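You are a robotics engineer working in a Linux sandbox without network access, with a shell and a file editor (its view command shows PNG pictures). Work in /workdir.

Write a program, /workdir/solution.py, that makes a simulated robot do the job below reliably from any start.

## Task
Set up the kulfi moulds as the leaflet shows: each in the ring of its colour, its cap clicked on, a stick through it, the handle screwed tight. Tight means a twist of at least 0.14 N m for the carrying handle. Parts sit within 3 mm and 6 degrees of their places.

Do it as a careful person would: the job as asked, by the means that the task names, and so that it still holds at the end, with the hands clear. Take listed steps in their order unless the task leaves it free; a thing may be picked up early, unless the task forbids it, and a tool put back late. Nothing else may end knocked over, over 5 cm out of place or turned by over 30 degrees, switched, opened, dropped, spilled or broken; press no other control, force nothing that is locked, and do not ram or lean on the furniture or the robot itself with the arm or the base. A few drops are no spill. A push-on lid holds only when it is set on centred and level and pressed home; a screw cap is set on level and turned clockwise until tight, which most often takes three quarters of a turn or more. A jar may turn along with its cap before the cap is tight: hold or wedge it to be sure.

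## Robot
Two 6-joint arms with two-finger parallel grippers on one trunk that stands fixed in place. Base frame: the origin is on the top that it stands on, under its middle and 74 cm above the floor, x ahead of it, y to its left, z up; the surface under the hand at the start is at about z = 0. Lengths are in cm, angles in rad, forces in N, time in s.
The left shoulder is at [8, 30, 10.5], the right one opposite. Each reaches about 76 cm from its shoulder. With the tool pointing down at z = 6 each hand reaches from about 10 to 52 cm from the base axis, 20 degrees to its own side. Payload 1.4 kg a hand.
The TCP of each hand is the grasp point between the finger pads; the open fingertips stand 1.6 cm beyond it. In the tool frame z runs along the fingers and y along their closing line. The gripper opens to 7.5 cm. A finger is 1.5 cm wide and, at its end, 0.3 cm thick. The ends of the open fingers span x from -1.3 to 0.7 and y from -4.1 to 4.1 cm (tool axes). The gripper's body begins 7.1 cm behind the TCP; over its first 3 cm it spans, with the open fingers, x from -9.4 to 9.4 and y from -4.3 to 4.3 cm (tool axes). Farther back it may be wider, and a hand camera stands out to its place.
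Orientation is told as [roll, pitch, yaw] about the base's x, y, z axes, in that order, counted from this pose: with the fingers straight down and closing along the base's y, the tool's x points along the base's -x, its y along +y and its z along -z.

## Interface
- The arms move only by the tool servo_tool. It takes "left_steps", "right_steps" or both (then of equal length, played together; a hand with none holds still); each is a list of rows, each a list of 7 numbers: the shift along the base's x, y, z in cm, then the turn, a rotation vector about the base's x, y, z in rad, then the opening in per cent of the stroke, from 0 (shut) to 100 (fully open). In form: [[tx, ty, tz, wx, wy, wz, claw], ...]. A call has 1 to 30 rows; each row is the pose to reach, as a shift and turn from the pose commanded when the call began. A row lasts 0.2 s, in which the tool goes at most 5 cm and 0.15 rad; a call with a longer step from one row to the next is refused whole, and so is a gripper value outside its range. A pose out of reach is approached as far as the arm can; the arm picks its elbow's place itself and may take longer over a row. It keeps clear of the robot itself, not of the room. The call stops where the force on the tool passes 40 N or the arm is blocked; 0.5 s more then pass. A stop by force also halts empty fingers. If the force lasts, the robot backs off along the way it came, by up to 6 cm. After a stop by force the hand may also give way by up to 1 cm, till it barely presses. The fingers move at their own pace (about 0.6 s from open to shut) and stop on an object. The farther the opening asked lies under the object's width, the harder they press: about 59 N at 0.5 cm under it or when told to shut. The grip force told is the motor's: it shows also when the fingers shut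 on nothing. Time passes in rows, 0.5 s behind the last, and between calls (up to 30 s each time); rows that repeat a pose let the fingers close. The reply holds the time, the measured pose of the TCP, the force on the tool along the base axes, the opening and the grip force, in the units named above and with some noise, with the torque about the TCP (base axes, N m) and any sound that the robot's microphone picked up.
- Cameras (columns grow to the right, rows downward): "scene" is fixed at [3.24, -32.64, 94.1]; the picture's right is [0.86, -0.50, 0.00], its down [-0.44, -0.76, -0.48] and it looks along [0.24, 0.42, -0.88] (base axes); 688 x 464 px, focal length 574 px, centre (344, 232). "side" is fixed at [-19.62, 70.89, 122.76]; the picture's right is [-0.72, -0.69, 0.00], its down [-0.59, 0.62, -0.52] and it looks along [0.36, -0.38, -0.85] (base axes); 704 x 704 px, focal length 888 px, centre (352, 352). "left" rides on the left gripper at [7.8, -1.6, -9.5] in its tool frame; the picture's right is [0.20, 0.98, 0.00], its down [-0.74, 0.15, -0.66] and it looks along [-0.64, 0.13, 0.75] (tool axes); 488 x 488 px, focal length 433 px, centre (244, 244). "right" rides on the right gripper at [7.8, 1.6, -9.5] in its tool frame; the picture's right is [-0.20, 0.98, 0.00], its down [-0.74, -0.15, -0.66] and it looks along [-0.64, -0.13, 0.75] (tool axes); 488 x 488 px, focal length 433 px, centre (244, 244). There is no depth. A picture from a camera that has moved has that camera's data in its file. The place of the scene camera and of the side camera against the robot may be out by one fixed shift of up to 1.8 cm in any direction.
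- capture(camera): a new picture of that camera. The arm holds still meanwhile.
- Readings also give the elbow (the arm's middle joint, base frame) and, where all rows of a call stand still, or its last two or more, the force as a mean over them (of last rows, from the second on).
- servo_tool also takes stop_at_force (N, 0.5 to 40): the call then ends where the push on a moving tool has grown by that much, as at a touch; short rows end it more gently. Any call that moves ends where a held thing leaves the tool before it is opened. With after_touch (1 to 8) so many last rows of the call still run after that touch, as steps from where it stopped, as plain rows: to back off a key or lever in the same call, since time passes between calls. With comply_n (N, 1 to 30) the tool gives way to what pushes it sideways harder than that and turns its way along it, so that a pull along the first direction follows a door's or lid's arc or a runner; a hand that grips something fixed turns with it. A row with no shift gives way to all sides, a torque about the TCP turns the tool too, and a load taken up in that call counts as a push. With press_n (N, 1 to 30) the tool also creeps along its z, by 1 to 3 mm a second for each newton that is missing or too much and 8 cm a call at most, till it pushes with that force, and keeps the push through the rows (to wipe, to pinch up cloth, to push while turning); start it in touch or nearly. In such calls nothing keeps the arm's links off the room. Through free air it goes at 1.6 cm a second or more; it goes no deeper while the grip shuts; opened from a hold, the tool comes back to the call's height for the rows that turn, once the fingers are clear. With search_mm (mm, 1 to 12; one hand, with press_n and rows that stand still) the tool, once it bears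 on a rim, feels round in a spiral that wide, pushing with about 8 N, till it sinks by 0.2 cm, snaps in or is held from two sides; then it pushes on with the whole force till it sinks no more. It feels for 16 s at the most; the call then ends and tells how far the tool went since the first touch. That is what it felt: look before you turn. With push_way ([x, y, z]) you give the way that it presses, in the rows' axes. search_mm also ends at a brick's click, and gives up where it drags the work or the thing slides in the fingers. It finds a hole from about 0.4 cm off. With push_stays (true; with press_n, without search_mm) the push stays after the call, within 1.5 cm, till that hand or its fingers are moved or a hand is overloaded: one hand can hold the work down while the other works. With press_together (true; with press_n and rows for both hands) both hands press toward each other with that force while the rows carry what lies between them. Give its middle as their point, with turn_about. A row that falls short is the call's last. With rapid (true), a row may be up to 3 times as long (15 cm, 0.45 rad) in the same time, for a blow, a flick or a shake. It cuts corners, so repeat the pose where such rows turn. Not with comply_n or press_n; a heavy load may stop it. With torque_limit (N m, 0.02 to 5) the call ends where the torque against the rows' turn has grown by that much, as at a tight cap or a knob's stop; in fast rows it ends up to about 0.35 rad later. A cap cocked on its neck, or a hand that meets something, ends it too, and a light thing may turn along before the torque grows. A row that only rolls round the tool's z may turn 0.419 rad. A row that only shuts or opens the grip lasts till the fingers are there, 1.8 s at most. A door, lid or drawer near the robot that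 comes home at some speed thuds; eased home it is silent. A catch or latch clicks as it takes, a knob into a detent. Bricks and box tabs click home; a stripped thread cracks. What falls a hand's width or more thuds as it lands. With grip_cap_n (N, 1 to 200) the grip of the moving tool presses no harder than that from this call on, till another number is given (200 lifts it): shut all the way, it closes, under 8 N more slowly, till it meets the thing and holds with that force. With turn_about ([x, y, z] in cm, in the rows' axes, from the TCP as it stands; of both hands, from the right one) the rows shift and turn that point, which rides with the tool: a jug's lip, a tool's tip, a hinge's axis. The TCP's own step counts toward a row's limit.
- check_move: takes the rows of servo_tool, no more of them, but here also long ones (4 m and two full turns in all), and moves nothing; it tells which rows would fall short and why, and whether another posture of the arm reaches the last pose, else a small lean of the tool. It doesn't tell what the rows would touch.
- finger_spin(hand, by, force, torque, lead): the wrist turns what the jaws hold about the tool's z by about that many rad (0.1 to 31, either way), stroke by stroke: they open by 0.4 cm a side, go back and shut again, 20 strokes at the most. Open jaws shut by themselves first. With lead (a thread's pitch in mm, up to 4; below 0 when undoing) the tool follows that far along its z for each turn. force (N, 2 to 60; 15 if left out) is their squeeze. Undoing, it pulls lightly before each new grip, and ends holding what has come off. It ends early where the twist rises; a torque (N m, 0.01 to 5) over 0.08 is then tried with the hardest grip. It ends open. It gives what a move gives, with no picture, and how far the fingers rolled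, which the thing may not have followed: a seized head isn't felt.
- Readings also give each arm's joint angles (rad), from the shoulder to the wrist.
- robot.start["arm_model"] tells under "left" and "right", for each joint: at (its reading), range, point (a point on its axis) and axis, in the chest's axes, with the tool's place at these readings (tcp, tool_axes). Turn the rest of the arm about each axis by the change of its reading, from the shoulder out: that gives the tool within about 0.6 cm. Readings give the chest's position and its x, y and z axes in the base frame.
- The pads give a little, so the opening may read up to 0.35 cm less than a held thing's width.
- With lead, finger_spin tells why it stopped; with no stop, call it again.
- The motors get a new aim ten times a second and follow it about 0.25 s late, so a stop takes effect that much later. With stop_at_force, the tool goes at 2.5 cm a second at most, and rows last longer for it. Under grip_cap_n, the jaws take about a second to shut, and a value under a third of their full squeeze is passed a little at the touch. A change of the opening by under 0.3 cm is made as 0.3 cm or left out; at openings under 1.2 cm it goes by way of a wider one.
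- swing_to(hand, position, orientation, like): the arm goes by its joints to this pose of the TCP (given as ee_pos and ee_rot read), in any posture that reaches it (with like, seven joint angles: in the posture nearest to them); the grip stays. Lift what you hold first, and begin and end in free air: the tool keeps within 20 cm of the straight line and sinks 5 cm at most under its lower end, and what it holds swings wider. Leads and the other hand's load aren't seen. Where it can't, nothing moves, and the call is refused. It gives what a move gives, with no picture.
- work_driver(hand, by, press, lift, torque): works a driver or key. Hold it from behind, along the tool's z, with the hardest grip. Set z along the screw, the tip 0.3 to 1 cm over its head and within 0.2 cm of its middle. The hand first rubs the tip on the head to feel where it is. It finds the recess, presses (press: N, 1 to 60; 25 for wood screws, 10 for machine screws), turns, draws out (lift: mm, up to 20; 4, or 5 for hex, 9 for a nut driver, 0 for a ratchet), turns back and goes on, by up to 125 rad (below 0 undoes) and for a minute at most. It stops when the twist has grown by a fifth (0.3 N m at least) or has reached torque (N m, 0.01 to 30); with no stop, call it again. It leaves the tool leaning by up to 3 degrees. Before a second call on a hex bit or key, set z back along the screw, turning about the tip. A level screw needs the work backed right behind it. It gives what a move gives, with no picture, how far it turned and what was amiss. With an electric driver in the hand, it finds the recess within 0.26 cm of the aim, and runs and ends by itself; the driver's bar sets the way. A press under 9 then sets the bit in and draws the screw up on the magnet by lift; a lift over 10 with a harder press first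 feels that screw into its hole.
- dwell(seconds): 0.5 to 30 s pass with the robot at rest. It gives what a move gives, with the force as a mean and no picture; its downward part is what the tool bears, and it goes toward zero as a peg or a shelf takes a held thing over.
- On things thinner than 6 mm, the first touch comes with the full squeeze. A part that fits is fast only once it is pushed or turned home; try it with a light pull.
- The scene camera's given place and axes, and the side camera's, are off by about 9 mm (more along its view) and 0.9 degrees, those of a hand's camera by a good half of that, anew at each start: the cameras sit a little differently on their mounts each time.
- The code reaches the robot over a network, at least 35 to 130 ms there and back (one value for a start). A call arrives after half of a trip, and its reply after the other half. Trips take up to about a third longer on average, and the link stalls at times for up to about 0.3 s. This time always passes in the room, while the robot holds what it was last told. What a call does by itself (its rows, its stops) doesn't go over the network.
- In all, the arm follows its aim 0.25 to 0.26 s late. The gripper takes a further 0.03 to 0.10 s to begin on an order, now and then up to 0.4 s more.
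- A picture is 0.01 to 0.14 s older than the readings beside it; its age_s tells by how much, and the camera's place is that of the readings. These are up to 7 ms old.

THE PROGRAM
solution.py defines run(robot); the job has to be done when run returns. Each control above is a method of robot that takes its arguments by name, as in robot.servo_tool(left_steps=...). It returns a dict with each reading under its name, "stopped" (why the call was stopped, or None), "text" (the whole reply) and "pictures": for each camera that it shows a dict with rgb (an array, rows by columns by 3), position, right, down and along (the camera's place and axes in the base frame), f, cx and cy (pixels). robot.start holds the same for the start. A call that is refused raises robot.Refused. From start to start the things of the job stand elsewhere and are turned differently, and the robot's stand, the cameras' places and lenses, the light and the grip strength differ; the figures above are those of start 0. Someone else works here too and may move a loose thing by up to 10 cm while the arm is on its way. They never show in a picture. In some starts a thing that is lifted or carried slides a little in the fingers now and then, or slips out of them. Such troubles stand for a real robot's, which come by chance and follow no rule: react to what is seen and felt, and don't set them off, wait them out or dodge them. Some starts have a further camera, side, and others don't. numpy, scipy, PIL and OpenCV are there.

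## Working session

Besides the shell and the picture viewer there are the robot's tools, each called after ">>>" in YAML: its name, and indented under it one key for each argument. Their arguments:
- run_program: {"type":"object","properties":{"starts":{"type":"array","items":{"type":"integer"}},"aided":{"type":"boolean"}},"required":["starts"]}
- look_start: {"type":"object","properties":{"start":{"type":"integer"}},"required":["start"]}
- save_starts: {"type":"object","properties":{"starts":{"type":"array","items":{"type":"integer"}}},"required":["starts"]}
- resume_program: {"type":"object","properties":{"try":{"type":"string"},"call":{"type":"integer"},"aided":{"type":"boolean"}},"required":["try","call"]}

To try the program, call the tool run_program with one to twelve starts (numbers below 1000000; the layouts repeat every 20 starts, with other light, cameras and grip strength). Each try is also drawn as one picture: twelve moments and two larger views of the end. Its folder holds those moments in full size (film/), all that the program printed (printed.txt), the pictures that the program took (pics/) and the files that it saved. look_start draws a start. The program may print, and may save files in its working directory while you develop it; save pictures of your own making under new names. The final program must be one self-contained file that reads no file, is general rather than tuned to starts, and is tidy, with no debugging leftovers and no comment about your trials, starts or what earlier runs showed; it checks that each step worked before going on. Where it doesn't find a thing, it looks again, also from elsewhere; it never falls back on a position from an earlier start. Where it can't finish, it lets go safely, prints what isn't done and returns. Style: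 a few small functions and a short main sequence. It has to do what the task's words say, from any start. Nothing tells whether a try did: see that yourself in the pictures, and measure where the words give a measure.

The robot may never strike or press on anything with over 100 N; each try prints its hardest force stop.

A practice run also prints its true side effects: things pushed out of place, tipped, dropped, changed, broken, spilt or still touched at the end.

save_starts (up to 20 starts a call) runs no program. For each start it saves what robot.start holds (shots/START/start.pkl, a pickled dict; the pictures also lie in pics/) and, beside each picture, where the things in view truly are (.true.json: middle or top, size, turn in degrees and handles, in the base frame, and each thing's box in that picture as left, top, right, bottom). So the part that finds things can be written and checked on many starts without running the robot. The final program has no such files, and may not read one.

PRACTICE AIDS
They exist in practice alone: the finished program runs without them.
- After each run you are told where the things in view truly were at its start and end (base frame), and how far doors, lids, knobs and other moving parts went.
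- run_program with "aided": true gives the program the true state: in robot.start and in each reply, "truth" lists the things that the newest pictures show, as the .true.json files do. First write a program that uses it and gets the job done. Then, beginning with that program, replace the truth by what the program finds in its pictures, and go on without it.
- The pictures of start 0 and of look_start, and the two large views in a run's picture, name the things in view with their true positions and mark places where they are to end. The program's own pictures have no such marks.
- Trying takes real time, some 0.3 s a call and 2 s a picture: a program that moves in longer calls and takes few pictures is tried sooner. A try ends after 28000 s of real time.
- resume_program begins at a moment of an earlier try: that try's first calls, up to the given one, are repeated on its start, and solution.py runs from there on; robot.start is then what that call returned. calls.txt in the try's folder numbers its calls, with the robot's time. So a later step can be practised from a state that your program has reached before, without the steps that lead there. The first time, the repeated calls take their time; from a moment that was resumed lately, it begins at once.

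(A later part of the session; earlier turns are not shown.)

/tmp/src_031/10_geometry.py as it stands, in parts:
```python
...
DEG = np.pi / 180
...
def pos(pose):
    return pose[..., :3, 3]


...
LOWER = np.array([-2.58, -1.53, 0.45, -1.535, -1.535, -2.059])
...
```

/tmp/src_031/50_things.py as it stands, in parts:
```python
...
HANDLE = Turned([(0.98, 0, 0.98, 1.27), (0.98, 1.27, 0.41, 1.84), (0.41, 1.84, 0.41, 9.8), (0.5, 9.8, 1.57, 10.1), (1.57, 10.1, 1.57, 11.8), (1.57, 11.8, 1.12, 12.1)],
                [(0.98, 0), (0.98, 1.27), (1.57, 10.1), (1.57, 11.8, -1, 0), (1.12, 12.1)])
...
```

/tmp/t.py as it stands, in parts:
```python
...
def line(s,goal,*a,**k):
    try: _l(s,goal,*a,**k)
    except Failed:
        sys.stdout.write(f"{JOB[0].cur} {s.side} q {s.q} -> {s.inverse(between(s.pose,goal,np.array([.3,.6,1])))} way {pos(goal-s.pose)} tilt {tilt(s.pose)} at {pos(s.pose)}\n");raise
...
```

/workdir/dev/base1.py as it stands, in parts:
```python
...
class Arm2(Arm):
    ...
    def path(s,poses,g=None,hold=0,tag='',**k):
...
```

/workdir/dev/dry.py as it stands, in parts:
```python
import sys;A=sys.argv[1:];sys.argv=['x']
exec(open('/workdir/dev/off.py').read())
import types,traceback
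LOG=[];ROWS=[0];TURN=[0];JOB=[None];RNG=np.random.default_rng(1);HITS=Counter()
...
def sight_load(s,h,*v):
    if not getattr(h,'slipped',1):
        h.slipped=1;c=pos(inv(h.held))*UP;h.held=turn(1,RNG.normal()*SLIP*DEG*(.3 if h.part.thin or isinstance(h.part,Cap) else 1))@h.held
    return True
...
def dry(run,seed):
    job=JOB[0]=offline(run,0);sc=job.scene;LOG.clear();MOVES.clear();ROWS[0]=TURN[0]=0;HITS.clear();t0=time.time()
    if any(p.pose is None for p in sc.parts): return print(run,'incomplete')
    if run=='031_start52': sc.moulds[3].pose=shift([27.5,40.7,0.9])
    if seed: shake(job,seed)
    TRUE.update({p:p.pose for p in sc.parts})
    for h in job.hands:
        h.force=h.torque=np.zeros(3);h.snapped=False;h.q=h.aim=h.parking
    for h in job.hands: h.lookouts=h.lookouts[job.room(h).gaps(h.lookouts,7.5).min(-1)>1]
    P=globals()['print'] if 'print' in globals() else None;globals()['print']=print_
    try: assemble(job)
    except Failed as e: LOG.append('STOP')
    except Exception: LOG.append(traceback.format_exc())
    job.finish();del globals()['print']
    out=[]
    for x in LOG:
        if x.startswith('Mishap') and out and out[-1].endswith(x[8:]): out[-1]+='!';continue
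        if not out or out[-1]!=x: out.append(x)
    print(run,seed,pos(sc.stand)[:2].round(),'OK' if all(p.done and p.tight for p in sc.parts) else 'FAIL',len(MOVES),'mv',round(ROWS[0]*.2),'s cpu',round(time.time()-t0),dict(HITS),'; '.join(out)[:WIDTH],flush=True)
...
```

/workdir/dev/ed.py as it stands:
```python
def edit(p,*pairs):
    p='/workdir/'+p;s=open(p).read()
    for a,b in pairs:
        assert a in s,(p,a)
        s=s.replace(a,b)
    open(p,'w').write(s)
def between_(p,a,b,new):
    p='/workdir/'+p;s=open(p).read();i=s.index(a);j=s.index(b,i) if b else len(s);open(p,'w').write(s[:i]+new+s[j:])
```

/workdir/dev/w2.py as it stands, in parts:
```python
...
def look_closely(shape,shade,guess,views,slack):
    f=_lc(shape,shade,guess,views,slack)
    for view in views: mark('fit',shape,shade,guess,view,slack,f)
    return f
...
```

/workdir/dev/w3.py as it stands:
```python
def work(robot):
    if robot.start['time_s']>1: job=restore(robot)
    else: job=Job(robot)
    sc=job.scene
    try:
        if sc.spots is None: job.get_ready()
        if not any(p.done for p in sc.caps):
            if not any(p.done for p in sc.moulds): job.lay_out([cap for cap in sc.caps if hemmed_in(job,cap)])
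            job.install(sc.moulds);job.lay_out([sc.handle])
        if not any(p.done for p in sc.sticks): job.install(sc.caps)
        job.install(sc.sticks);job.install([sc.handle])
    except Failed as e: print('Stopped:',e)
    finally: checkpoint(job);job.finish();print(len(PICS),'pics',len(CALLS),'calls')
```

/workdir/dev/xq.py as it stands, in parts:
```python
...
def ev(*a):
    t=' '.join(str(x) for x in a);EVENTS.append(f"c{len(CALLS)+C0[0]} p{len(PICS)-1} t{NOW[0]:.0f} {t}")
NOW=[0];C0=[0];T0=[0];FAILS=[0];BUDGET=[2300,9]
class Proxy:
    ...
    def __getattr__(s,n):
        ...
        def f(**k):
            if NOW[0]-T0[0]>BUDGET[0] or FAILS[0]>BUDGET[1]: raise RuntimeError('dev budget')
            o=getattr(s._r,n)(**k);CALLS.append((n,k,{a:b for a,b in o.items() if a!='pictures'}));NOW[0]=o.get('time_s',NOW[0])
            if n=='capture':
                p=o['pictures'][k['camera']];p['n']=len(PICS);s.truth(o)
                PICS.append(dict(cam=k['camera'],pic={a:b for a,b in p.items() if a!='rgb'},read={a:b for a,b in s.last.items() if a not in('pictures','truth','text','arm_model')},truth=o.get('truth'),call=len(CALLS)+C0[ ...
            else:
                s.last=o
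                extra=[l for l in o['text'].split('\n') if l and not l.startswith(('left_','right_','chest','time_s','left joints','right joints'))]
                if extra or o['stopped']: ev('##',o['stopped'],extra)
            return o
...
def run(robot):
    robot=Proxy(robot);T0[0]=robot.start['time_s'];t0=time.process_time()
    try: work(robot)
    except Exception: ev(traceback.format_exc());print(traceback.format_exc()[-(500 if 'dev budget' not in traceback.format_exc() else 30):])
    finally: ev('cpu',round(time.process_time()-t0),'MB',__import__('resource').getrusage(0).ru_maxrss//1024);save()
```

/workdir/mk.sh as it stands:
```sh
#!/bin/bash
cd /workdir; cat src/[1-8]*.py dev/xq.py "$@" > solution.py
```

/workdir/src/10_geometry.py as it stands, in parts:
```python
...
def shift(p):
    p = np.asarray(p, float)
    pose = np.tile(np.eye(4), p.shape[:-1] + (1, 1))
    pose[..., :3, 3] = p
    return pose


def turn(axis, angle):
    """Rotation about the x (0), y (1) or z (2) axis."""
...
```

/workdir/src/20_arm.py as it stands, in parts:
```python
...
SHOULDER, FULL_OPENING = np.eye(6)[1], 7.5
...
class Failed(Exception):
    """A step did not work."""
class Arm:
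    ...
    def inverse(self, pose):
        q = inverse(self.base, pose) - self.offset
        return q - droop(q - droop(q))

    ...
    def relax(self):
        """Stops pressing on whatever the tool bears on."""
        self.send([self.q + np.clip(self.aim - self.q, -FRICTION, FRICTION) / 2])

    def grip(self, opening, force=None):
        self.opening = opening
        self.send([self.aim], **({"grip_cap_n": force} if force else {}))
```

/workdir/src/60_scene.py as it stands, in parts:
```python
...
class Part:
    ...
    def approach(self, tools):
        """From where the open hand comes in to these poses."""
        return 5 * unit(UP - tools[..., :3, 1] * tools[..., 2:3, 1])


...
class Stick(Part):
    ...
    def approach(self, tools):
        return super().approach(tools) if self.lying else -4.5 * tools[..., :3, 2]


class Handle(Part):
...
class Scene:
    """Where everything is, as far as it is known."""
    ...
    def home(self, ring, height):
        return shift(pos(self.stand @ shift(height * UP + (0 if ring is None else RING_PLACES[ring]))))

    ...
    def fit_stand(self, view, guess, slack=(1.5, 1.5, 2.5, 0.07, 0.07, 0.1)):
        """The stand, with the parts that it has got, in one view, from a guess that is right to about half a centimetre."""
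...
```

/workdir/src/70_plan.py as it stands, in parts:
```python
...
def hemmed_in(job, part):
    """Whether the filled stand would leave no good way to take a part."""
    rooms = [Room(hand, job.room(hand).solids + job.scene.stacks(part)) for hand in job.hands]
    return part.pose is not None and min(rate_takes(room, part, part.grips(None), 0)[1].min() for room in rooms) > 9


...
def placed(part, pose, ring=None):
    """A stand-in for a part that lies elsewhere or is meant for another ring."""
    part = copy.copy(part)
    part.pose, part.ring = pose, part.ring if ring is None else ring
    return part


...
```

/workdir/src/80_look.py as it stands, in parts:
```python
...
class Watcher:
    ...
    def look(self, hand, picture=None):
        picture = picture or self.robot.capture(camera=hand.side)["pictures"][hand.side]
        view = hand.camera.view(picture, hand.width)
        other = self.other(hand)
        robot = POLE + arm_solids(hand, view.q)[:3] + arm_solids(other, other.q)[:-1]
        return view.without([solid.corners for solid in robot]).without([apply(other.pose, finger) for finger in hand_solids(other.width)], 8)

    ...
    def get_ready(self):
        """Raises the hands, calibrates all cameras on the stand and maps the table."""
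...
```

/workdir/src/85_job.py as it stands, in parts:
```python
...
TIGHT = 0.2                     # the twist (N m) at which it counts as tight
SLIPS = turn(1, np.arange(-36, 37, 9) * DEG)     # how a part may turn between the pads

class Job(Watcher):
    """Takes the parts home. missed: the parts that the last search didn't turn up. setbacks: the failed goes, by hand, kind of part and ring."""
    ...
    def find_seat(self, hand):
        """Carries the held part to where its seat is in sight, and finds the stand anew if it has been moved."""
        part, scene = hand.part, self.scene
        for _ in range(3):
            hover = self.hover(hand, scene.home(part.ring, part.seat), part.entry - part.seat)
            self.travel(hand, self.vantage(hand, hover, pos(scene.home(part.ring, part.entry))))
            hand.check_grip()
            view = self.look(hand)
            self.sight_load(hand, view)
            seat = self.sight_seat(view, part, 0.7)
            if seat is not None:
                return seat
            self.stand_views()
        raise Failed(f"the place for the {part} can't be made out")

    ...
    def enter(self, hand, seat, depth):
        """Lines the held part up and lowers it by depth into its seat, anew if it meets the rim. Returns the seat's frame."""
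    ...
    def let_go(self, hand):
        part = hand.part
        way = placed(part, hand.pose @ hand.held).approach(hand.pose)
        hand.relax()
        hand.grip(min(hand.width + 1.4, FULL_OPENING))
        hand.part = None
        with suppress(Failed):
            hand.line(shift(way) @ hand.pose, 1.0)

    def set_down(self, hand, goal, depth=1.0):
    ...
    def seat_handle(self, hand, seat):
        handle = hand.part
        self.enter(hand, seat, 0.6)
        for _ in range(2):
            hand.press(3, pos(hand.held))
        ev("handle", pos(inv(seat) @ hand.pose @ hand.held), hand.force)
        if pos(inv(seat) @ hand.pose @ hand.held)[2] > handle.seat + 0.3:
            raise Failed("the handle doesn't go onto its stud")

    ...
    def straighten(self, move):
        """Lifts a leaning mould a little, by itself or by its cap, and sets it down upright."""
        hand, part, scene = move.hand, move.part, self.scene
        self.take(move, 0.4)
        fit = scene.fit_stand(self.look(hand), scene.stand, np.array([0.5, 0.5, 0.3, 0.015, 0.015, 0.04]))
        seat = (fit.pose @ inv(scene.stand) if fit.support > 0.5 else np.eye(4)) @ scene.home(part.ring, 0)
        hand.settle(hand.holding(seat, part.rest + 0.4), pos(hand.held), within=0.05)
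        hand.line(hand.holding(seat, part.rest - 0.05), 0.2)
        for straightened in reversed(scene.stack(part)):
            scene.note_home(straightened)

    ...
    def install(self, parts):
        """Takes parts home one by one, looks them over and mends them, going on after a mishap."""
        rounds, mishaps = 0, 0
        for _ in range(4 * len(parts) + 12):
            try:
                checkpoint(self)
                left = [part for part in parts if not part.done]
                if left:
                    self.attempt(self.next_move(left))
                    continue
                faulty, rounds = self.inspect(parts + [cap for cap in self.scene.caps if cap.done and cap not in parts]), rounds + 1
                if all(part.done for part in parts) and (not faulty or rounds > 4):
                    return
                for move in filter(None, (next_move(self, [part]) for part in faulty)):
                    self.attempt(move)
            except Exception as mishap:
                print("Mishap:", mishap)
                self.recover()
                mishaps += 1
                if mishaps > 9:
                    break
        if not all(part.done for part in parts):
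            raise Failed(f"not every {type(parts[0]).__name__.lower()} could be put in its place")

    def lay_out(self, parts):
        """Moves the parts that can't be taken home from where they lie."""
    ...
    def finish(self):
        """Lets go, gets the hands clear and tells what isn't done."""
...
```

```bash
cd /workdir; python3 - <<'E'
import sys;sys.path.insert(0,'/workdir/dev')
from ed import *
edit('src/85_job.py',
('''        way = placed(part, hand.pose @ hand.held).approach(hand.pose)
        hand.relax()
        hand.grip(min(hand.width + 1.4, FULL_OPENING))
        hand.part = None
        with suppress(Failed):
            hand.line(shift(way) @ hand.pose, 1.0)
''','''        ways = shift(np.outer([0.4, 0.55, 0.7, 0.85, 1], placed(part, hand.pose @ hand.held).approach(hand.pose)))
        hand.relax()
        hand.grip(min(hand.width + 1.4, FULL_OPENING))
        hand.part = None
        with suppress(Failed):
            hand.line(ways[np.sum(hand.inverse(ways[1:] @ hand.pose)[:, 2] > LOWER[2])] @ hand.pose, 1.0)
'''),
("        handle = hand.part\n        self.enter(hand, seat, 0.6)","        hand.part.tight = False\n        self.enter(hand, seat, 0.6)"),
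("> handle.seat + 0.3","> Handle.seat + 0.3"),
("                if mishaps > 9:\n","                if mishaps > 9 or max(hand.reply[\"time_s\"] for hand in self.hands) > PATIENCE:\n"),
("SLIPS = turn(1","PATIENCE = 3000                 # the time (s) after which a mishap ends the job\nSLIPS = turn(1"),
("np.arange(-36, 37, 9)","np.arange(-54, 55, 9)"))
edit('dev/xq.py',("BUDGET=[2300,9]","BUDGET=[2650,40]"),("raise RuntimeError('dev budget')","raise KeyboardInterrupt('dev budget')"),("    except Exception: ev(traceback","    except BaseException: ev(traceback"))
open('/workdir/src/90_main.py','w').write('''

# ---------------------------------------------------------------- the job

def run(robot):
    job = Job(robot)
    scene = job.scene
    try:
        job.get_ready()
        job.lay_out([cap for cap in scene.caps if hemmed_in(job, cap)])
        job.install(scene.moulds)
        job.lay_out([scene.handle])
        job.install(scene.caps)
        job.install(scene.sticks)
        job.install([scene.handle])
    except Failed as failure:
        print("Stopped:", failure)
    finally:
        job.finish()
''')
E
cat > mkfinal.sh <<'E'
#!/bin/bash
cd /workdir; cat src/[1-9]*.py | grep -v -E '^\s*(ev|checkpoint)\(' > ${1:-solution.py}
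E
chmod +x mkfinal.sh; ./mkfinal.sh /tmp/final.py; python3 -m py_compile /tmp/final.py; python3 -m pyflakes /tmp/final.py 2>&1 | head; wc /tmp/final.py; sed -n '/def sight_load/,/def sight_seat/p' src/85_job.py; grep -n "def views_of" -r dev | head -2
```

```text
python3.13: No module named pyflakes
  2085  14000 112402 /tmp/final.py
    def sight_load(self, hand, *views):
        """Notes how the part sits in the hand, by some views of it. Tells whether they show it."""
        part, views = hand.part, [copy.copy(view) for view in views]
        for view in views:
            view.pose = inv(hand.pose) @ view.pose
        slack = np.array([0.8, 0.12, 0.5, 0.012, 0.12, 0.012])
        if part.thin:
            slack = slack * ([0.3, 1, 0.3, 1, 0.3, 1] if len(views) == 1 else [1.4, 6 if part.shape is HANDLE else 1, 1.5, 1, 1, 1])
        fit = look_closely(part.shape, part.shade, hand.held, views, slack)
        if fit.support < 0.66 and len(views) > part.thin:
            slipped = [look_closely(part.shape, part.shade, held, views, slack * [1.2, 1, 2, 1, 1, 1]) for held in SLIPS @ hand.held]
            best = max(slipped, key=lambda fit: fit.support * (1 + fit.filled))
            fit = best if best.support * (1 + best.filled) > 1.1 * fit.support * (1 + fit.filled) else fit
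        if fit.support > 0.45:
            hand.held = fit.pose
        return fit.support > 0.45

    def sight_seat(self, view, part, slack, note=True):
dev/t_stick.py:4:def views_of(job,run,lg,ns):
```

```bash
cd /workdir; python3 - <<'E'
import sys;sys.path.insert(0,'/workdir/dev')
from ed import *
edit('src/85_job.py',("np.arange(-54, 55, 9)","np.arange(-45, 46, 9)"),
("        slack = np.array([0.8, 0.12, 0.5, 0.012, 0.12, 0.012])\n","        shape, slack = part.top if part.done else part.shape, np.array([0.8, 0.12, 0.5, 0.012, 0.12, 0.012])\n"),
("6 if part.shape is HANDLE else 1","6 if shape is HANDLE else 1"),
("fit = look_closely(part.shape, part.shade, hand.held, views, slack)","fit = look_closely(shape, part.shade, hand.held, views, slack)"),
("slipped = [look_closely(part.shape, part.shade","slipped = [look_closely(shape, part.shade"),
("if fit.support < 0.66 and len(views) > part.thin:","if fit.support < 0.66 and len(views) > part.thin and not part.done:"),
("        fit = scene.fit_stand(self.look(hand), scene.stand, np.array([0.5, 0.5, 0.3, 0.015, 0.015, 0.04]))\n",
 "        view = self.look(hand)\n        self.sight_load(hand, view)\n        fit = scene.fit_stand(view, scene.stand, np.array([0.5, 0.5, 0.3, 0.015, 0.015, 0.04]))\n"))
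E
cat > dev/t_mend.py <<'E'
import sys;B=sys.argv[1:];sys.argv=['x']
exec(open('/workdir/dev/dry.py').read())
VERB=0
Scene.fit_stand=lambda s,v,g,*a:types.SimpleNamespace(pose=g,support=.7)
SEEN=set()
def sh(s,p,v):
    key=(p,sum(x.done for x in s.scene.parts))
    if key in SEEN or p.thin or RNG.random()>.3: SEEN.add(key);return 0.
    SEEN.add(key);a=RNG.uniform(0,6.28);c=pos(s.scene.home(p.ring,4.8));R=shift(c)@turn(2,a)@turn(1,RNG.uniform(5,20 if isinstance(p,Mould) else 10)*DEG)@turn(2,-a)@shift(-c)
    p.pose=R@p.pose;LOG.append(f'lean {p}');return .6
Job.sight_home=sh
_st=Job.straighten
def st(s,m): _st(s,m);LOG.append(f'str {m.part} {m.hand.side[0]}{m.cost:.0f}/{m.leeway}')
Job.straighten=st
_sc=Job.screw
def sc_(s,h):
    LOG.append('screw '+h.side)
    if s not in SEEN: SEEN.add(s);raise Failed('injected')
    _sc(s,h)
Job.screw=sc_
for a in B:
    run,_,seed=a.partition(':');dry(run,int(seed or 0))
E
export OMP_NUM_THREADS=1 OPENBLAS_NUM_THREADS=1; (W=900 python3 dev/t_mend.py 031_start41 031_start46 031_start44 > /tmp/da.txt 2>&1 &) ; W=900 python3 dev/t_mend.py 029_start22 031_start43 031_start48; sleep 3; cat /tmp/da.txt
```

```text
029_start22 0 [33. 11.] FAIL 29 mv 1116 s cpu 20 {'other': 3} lean pink mould; lean white mould; str pink mould l2/0; str white mould l1/0; near other 3.6; near other 2.4; near other 2.5; lean orange cap; lean white cap; lean yellow cap; str orange cap l4/0; str white cap l3/0; str yellow cap l3/0; lean pink cap; lean orange cap; str pink cap l3/0; str orange cap r4/0; screw left; F:injected<install/attempt/carry_out>; Mishap: injected; Traceback (most recent call last):
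  File "/workdir/src/85_job.py", line 478, in install
    self.attempt(self.next_move(left))
    ~~~~~~~~~~~~^^^^^^^^^^^^^^^^^^^^^^
  File "/workdir/src/85_job.py", line 464, in attempt
    self.carry_out(move)
    ~~~~~~~~~~~~~~^^^^^^
  File "/workdir/src/85_job.py", line 337, in carry_out
    self.screw(hand)
    ~~~~~~~~~~^^^^^^
  File "/workdir/dev/t_mend.py", line 18, in sc_
    if s not in SEEN: SEEN.add(s);raise Failed('injected')
                                  ^^^^^^^^^^
031_start43 0 [28. 16.] FAIL 27 mv 1054 s cpu 20 {} lean orange mould; str orange mould r4/0; handle/l12>; lean white cap; lean yellow cap; lean green cap; str white cap l3/0; str yellow cap l4/0; str green cap l5/0; lean green cap; str green cap l5/0; screw left; F:injected<install/attempt/carry_out>; Mishap: injected; Traceback (most recent call last):
  File "/workdir/src/85_job.py", line 478, in install
    self.attempt(self.next_move(left))
    ~~~~~~~~~~~~^^^^^^^^^^^^^^^^^^^^^^
  File "/workdir/src/85_job.py", line 464, in attempt
    self.carry_out(move)
    ~~~~~~~~~~~~~~^^^^^^
  File "/workdir/src/85_job.py", line 337, in carry_out
    self.screw(hand)
    ~~~~~~~~~~^^^^^^
  File "/workdir/dev/t_mend.py", line 18, in sc_
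    if s not in SEEN: SEEN.add(s);raise Failed('injected')
                                  ^^^^^^^^^^^^^^^^^^^^^^^^
Failed: injected

During handling of the above exception, another exception occurred:

Traceba
031_start48 0 [33. 21.] FAIL 25 mv 947 s cpu 19 {'other': 1} lean pink mould; lean orange mould; lean white mould; str pink mould l2/0; str orange mould l2/0; str white mould l2/0; near other 3.6; lean green cap; str green cap l4/0; screw left; F:injected<install/attempt/carry_out>; Mishap: injected; Traceback (most recent call last):
  File "/workdir/src/85_job.py", line 478, in install
    self.attempt(self.next_move(left))
    ~~~~~~~~~~~~^^^^^^^^^^^^^^^^^^^^^^
  File "/workdir/src/85_job.py", line 464, in attempt
    self.carry_out(move)
    ~~~~~~~~~~~~~~^^^^^^
  File "/workdir/src/85_job.py", line 337, in carry_out
    self.screw(hand)
    ~~~~~~~~~~^^^^^^
  File "/workdir/dev/t_mend.py", line 18, in sc_
    if s not in SEEN: SEEN.add(s);raise Failed('injected')
                                  ^^^^^^^^^^^^^^^^^^^^^^^^
Failed: injected

During handling of the above exception, another exception occurred:

Traceback (most recent call last):
031_start41 0 [ 33. -19.] FAIL 26 mv 1056 s cpu 17 {} lean yellow mould; str yellow mould r3/0; lean yellow cap; lean green cap; str yellow cap r3/0; str green cap r4/0; lean white cap; lean green cap; str white cap r3/0; str green cap r3/0; screw left; F:injected<install/attempt/carry_out>; Mishap: injected; Traceback (most recent call last):
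  File "/workdir/src/85_job.py", line 478, in install
    self.attempt(self.next_move(left))
    ~~~~~~~~~~~~^^^^^^^^^^^^^^^^^^^^^^
  File "/workdir/src/85_job.py", line 464, in attempt
    self.carry_out(move)
    ~~~~~~~~~~~~~~^^^^^^
  File "/workdir/src/85_job.py", line 337, in carry_out
    self.screw(hand)
    ~~~~~~~~~~^^^^^^
  File "/workdir/dev/t_mend.py", line 18, in sc_
    if s not in SEEN: SEEN.add(s);raise Failed('injected')
                                  ^^^^^^^^^^^^^^^^^^^^^^^^
Failed: injected

During handling of the above exception, another exception occurred:

Traceback (most rece
031_start46 0 [33. 11.] FAIL 29 mv 1141 s cpu 25 {} lean white mould; str white mould l1/0; lean white cap; lean yellow cap; lean green cap; str white cap l3/0; str yellow cap l4/0; str green cap l5/0; lean green cap; str green cap l6/0; screw left; F:injected<install/attempt/carry_out>; Mishap: injected; Traceback (most recent call last):
  File "/workdir/src/85_job.py", line 478, in install
    self.attempt(self.next_move(left))
    ~~~~~~~~~~~~^^^^^^^^^^^^^^^^^^^^^^
  File "/workdir/src/85_job.py", line 464, in attempt
    self.carry_out(move)
    ~~~~~~~~~~~~~~^^^^^^
  File "/workdir/src/85_job.py", line 337, in carry_out
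    self.screw(hand)
    ~~~~~~~~~~^^^^^^
  File "/workdir/dev/t_mend.py", line 18, in sc_
    if s not in SEEN: SEEN.add(s);raise Failed('injected')
                                  ^^^^^^^^^^^^^^^^^^^^^^^^
Failed: injected

During handling of the above exception, another exception occurred:

Traceback (most recent
031_start44 0 [38. 20.] FAIL 25 mv 982 s cpu 19 {'other': 1} lean white mould; lean yellow mould; str white mould l3/0; str yellow mould l2/0; near other 3.7; lean blue cap; str blue cap l2/0; screw left; F:injected<install/attempt/carry_out>; Mishap: injected; Traceback (most recent call last):
  File "/workdir/src/85_job.py", line 478, in install
    self.attempt(self.next_move(left))
    ~~~~~~~~~~~~^^^^^^^^^^^^^^^^^^^^^^
  File "/workdir/src/85_job.py", line 464, in attempt
    self.carry_out(move)
    ~~~~~~~~~~~~~~^^^^^^
  File "/workdir/src/85_job.py", line 337, in carry_out
    self.screw(hand)
    ~~~~~~~~~~^^^^^^
  File "/workdir/dev/t_mend.py", line 18, in sc_
    if s not in SEEN: SEEN.add(s);raise Failed('injected')
                                  ^^^^^^^^^^^^^^^^^^^^^^^^
Failed: injected

During handling of the above exception, another exception occurred:

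Traceback (most recent call last):
  File "<string>", line 81, in dry
  File
```

```bash
cd /workdir; sed -i "s/h.snapped=False;h.q=h.aim/h.reply={'time_s':0};h.snapped=False;h.q=h.aim/" dev/dry.py; export OMP_NUM_THREADS=1 OPENBLAS_NUM_THREADS=1; (W=2000 python3 dev/t_mend.py 031_start41 031_start46 031_start44 > /tmp/da.txt 2>&1 &) ; W=2000 python3 dev/t_mend.py 029_start22 031_start43 031_start48 >/tmp/db.txt 2>&1; sleep 3; cat /tmp/da.txt /tmp/db.txt | sed 's/lean.*screw left; F/... F/'
```

```text
031_start41 0 [ 33. -19.] OK 29 mv 1338 s cpu 18 {} ... F:injected<install/attempt/carry_out>; Mishap: injected; lean pink cap; lean green cap; screw right; str pink cap r6/0; str green cap r8/0
031_start46 0 [33. 11.] OK 31 mv 1428 s cpu 25 {} ... F:injected<install/attempt/carry_out>; Mishap: injected; lean orange cap; screw right; str orange cap l5/0
029_start22 0 [33. 11.] OK 32 mv 1397 s cpu 21 {'other': 3} ... F:injected<install/attempt/carry_out>; Mishap: injected; lean pink cap; lean yellow cap; screw right; str pink cap l7/0; str yellow cap l7/0
031_start43 0 [28. 16.] OK 26 mv 1235 s cpu 19 {} ... F:injected<install/attempt/carry_out>; Mishap: injected; screw left
031_start48 0 [33. 21.] OK 33 mv 1366 s cpu 20 {'other': 2} ... F:injected<install/attempt/carry_out>; Mishap: injected; lean blue cap; lean green cap; screw left; blue cap/l10; str blue cap l10/0; str green cap l7/0
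```

```bash
cd /workdir; ./mk.sh dev/w2.py dev/w3.py; python3 -c "
import ast;ast.parse(open('solution.py').read());exec(open('solution.py').read());print('ok')"; pkill -f dry.py; df -h /workdir | tail -1; du -sh runs
```

```text
ok
/dev/vda        252G  4.9G   77G   6% /
3.3G	runs
```

```bash
cd /workdir && ls && wc -l solution.py && python3 -c "import ast;ast.parse(open('solution.py').read())" && df -h /workdir | tail -1 && free -m
```

```text
dev
mk.sh
mkfinal.sh
pics
runs
shots
solution.py
src
start0
v
2227 solution.py
/dev/vda        252G  4.9G   77G   6% /
               total        used        free      shared  buff/cache   available
Mem:            3984         389        3317          13         515        3594
Swap:              0           0           0
```

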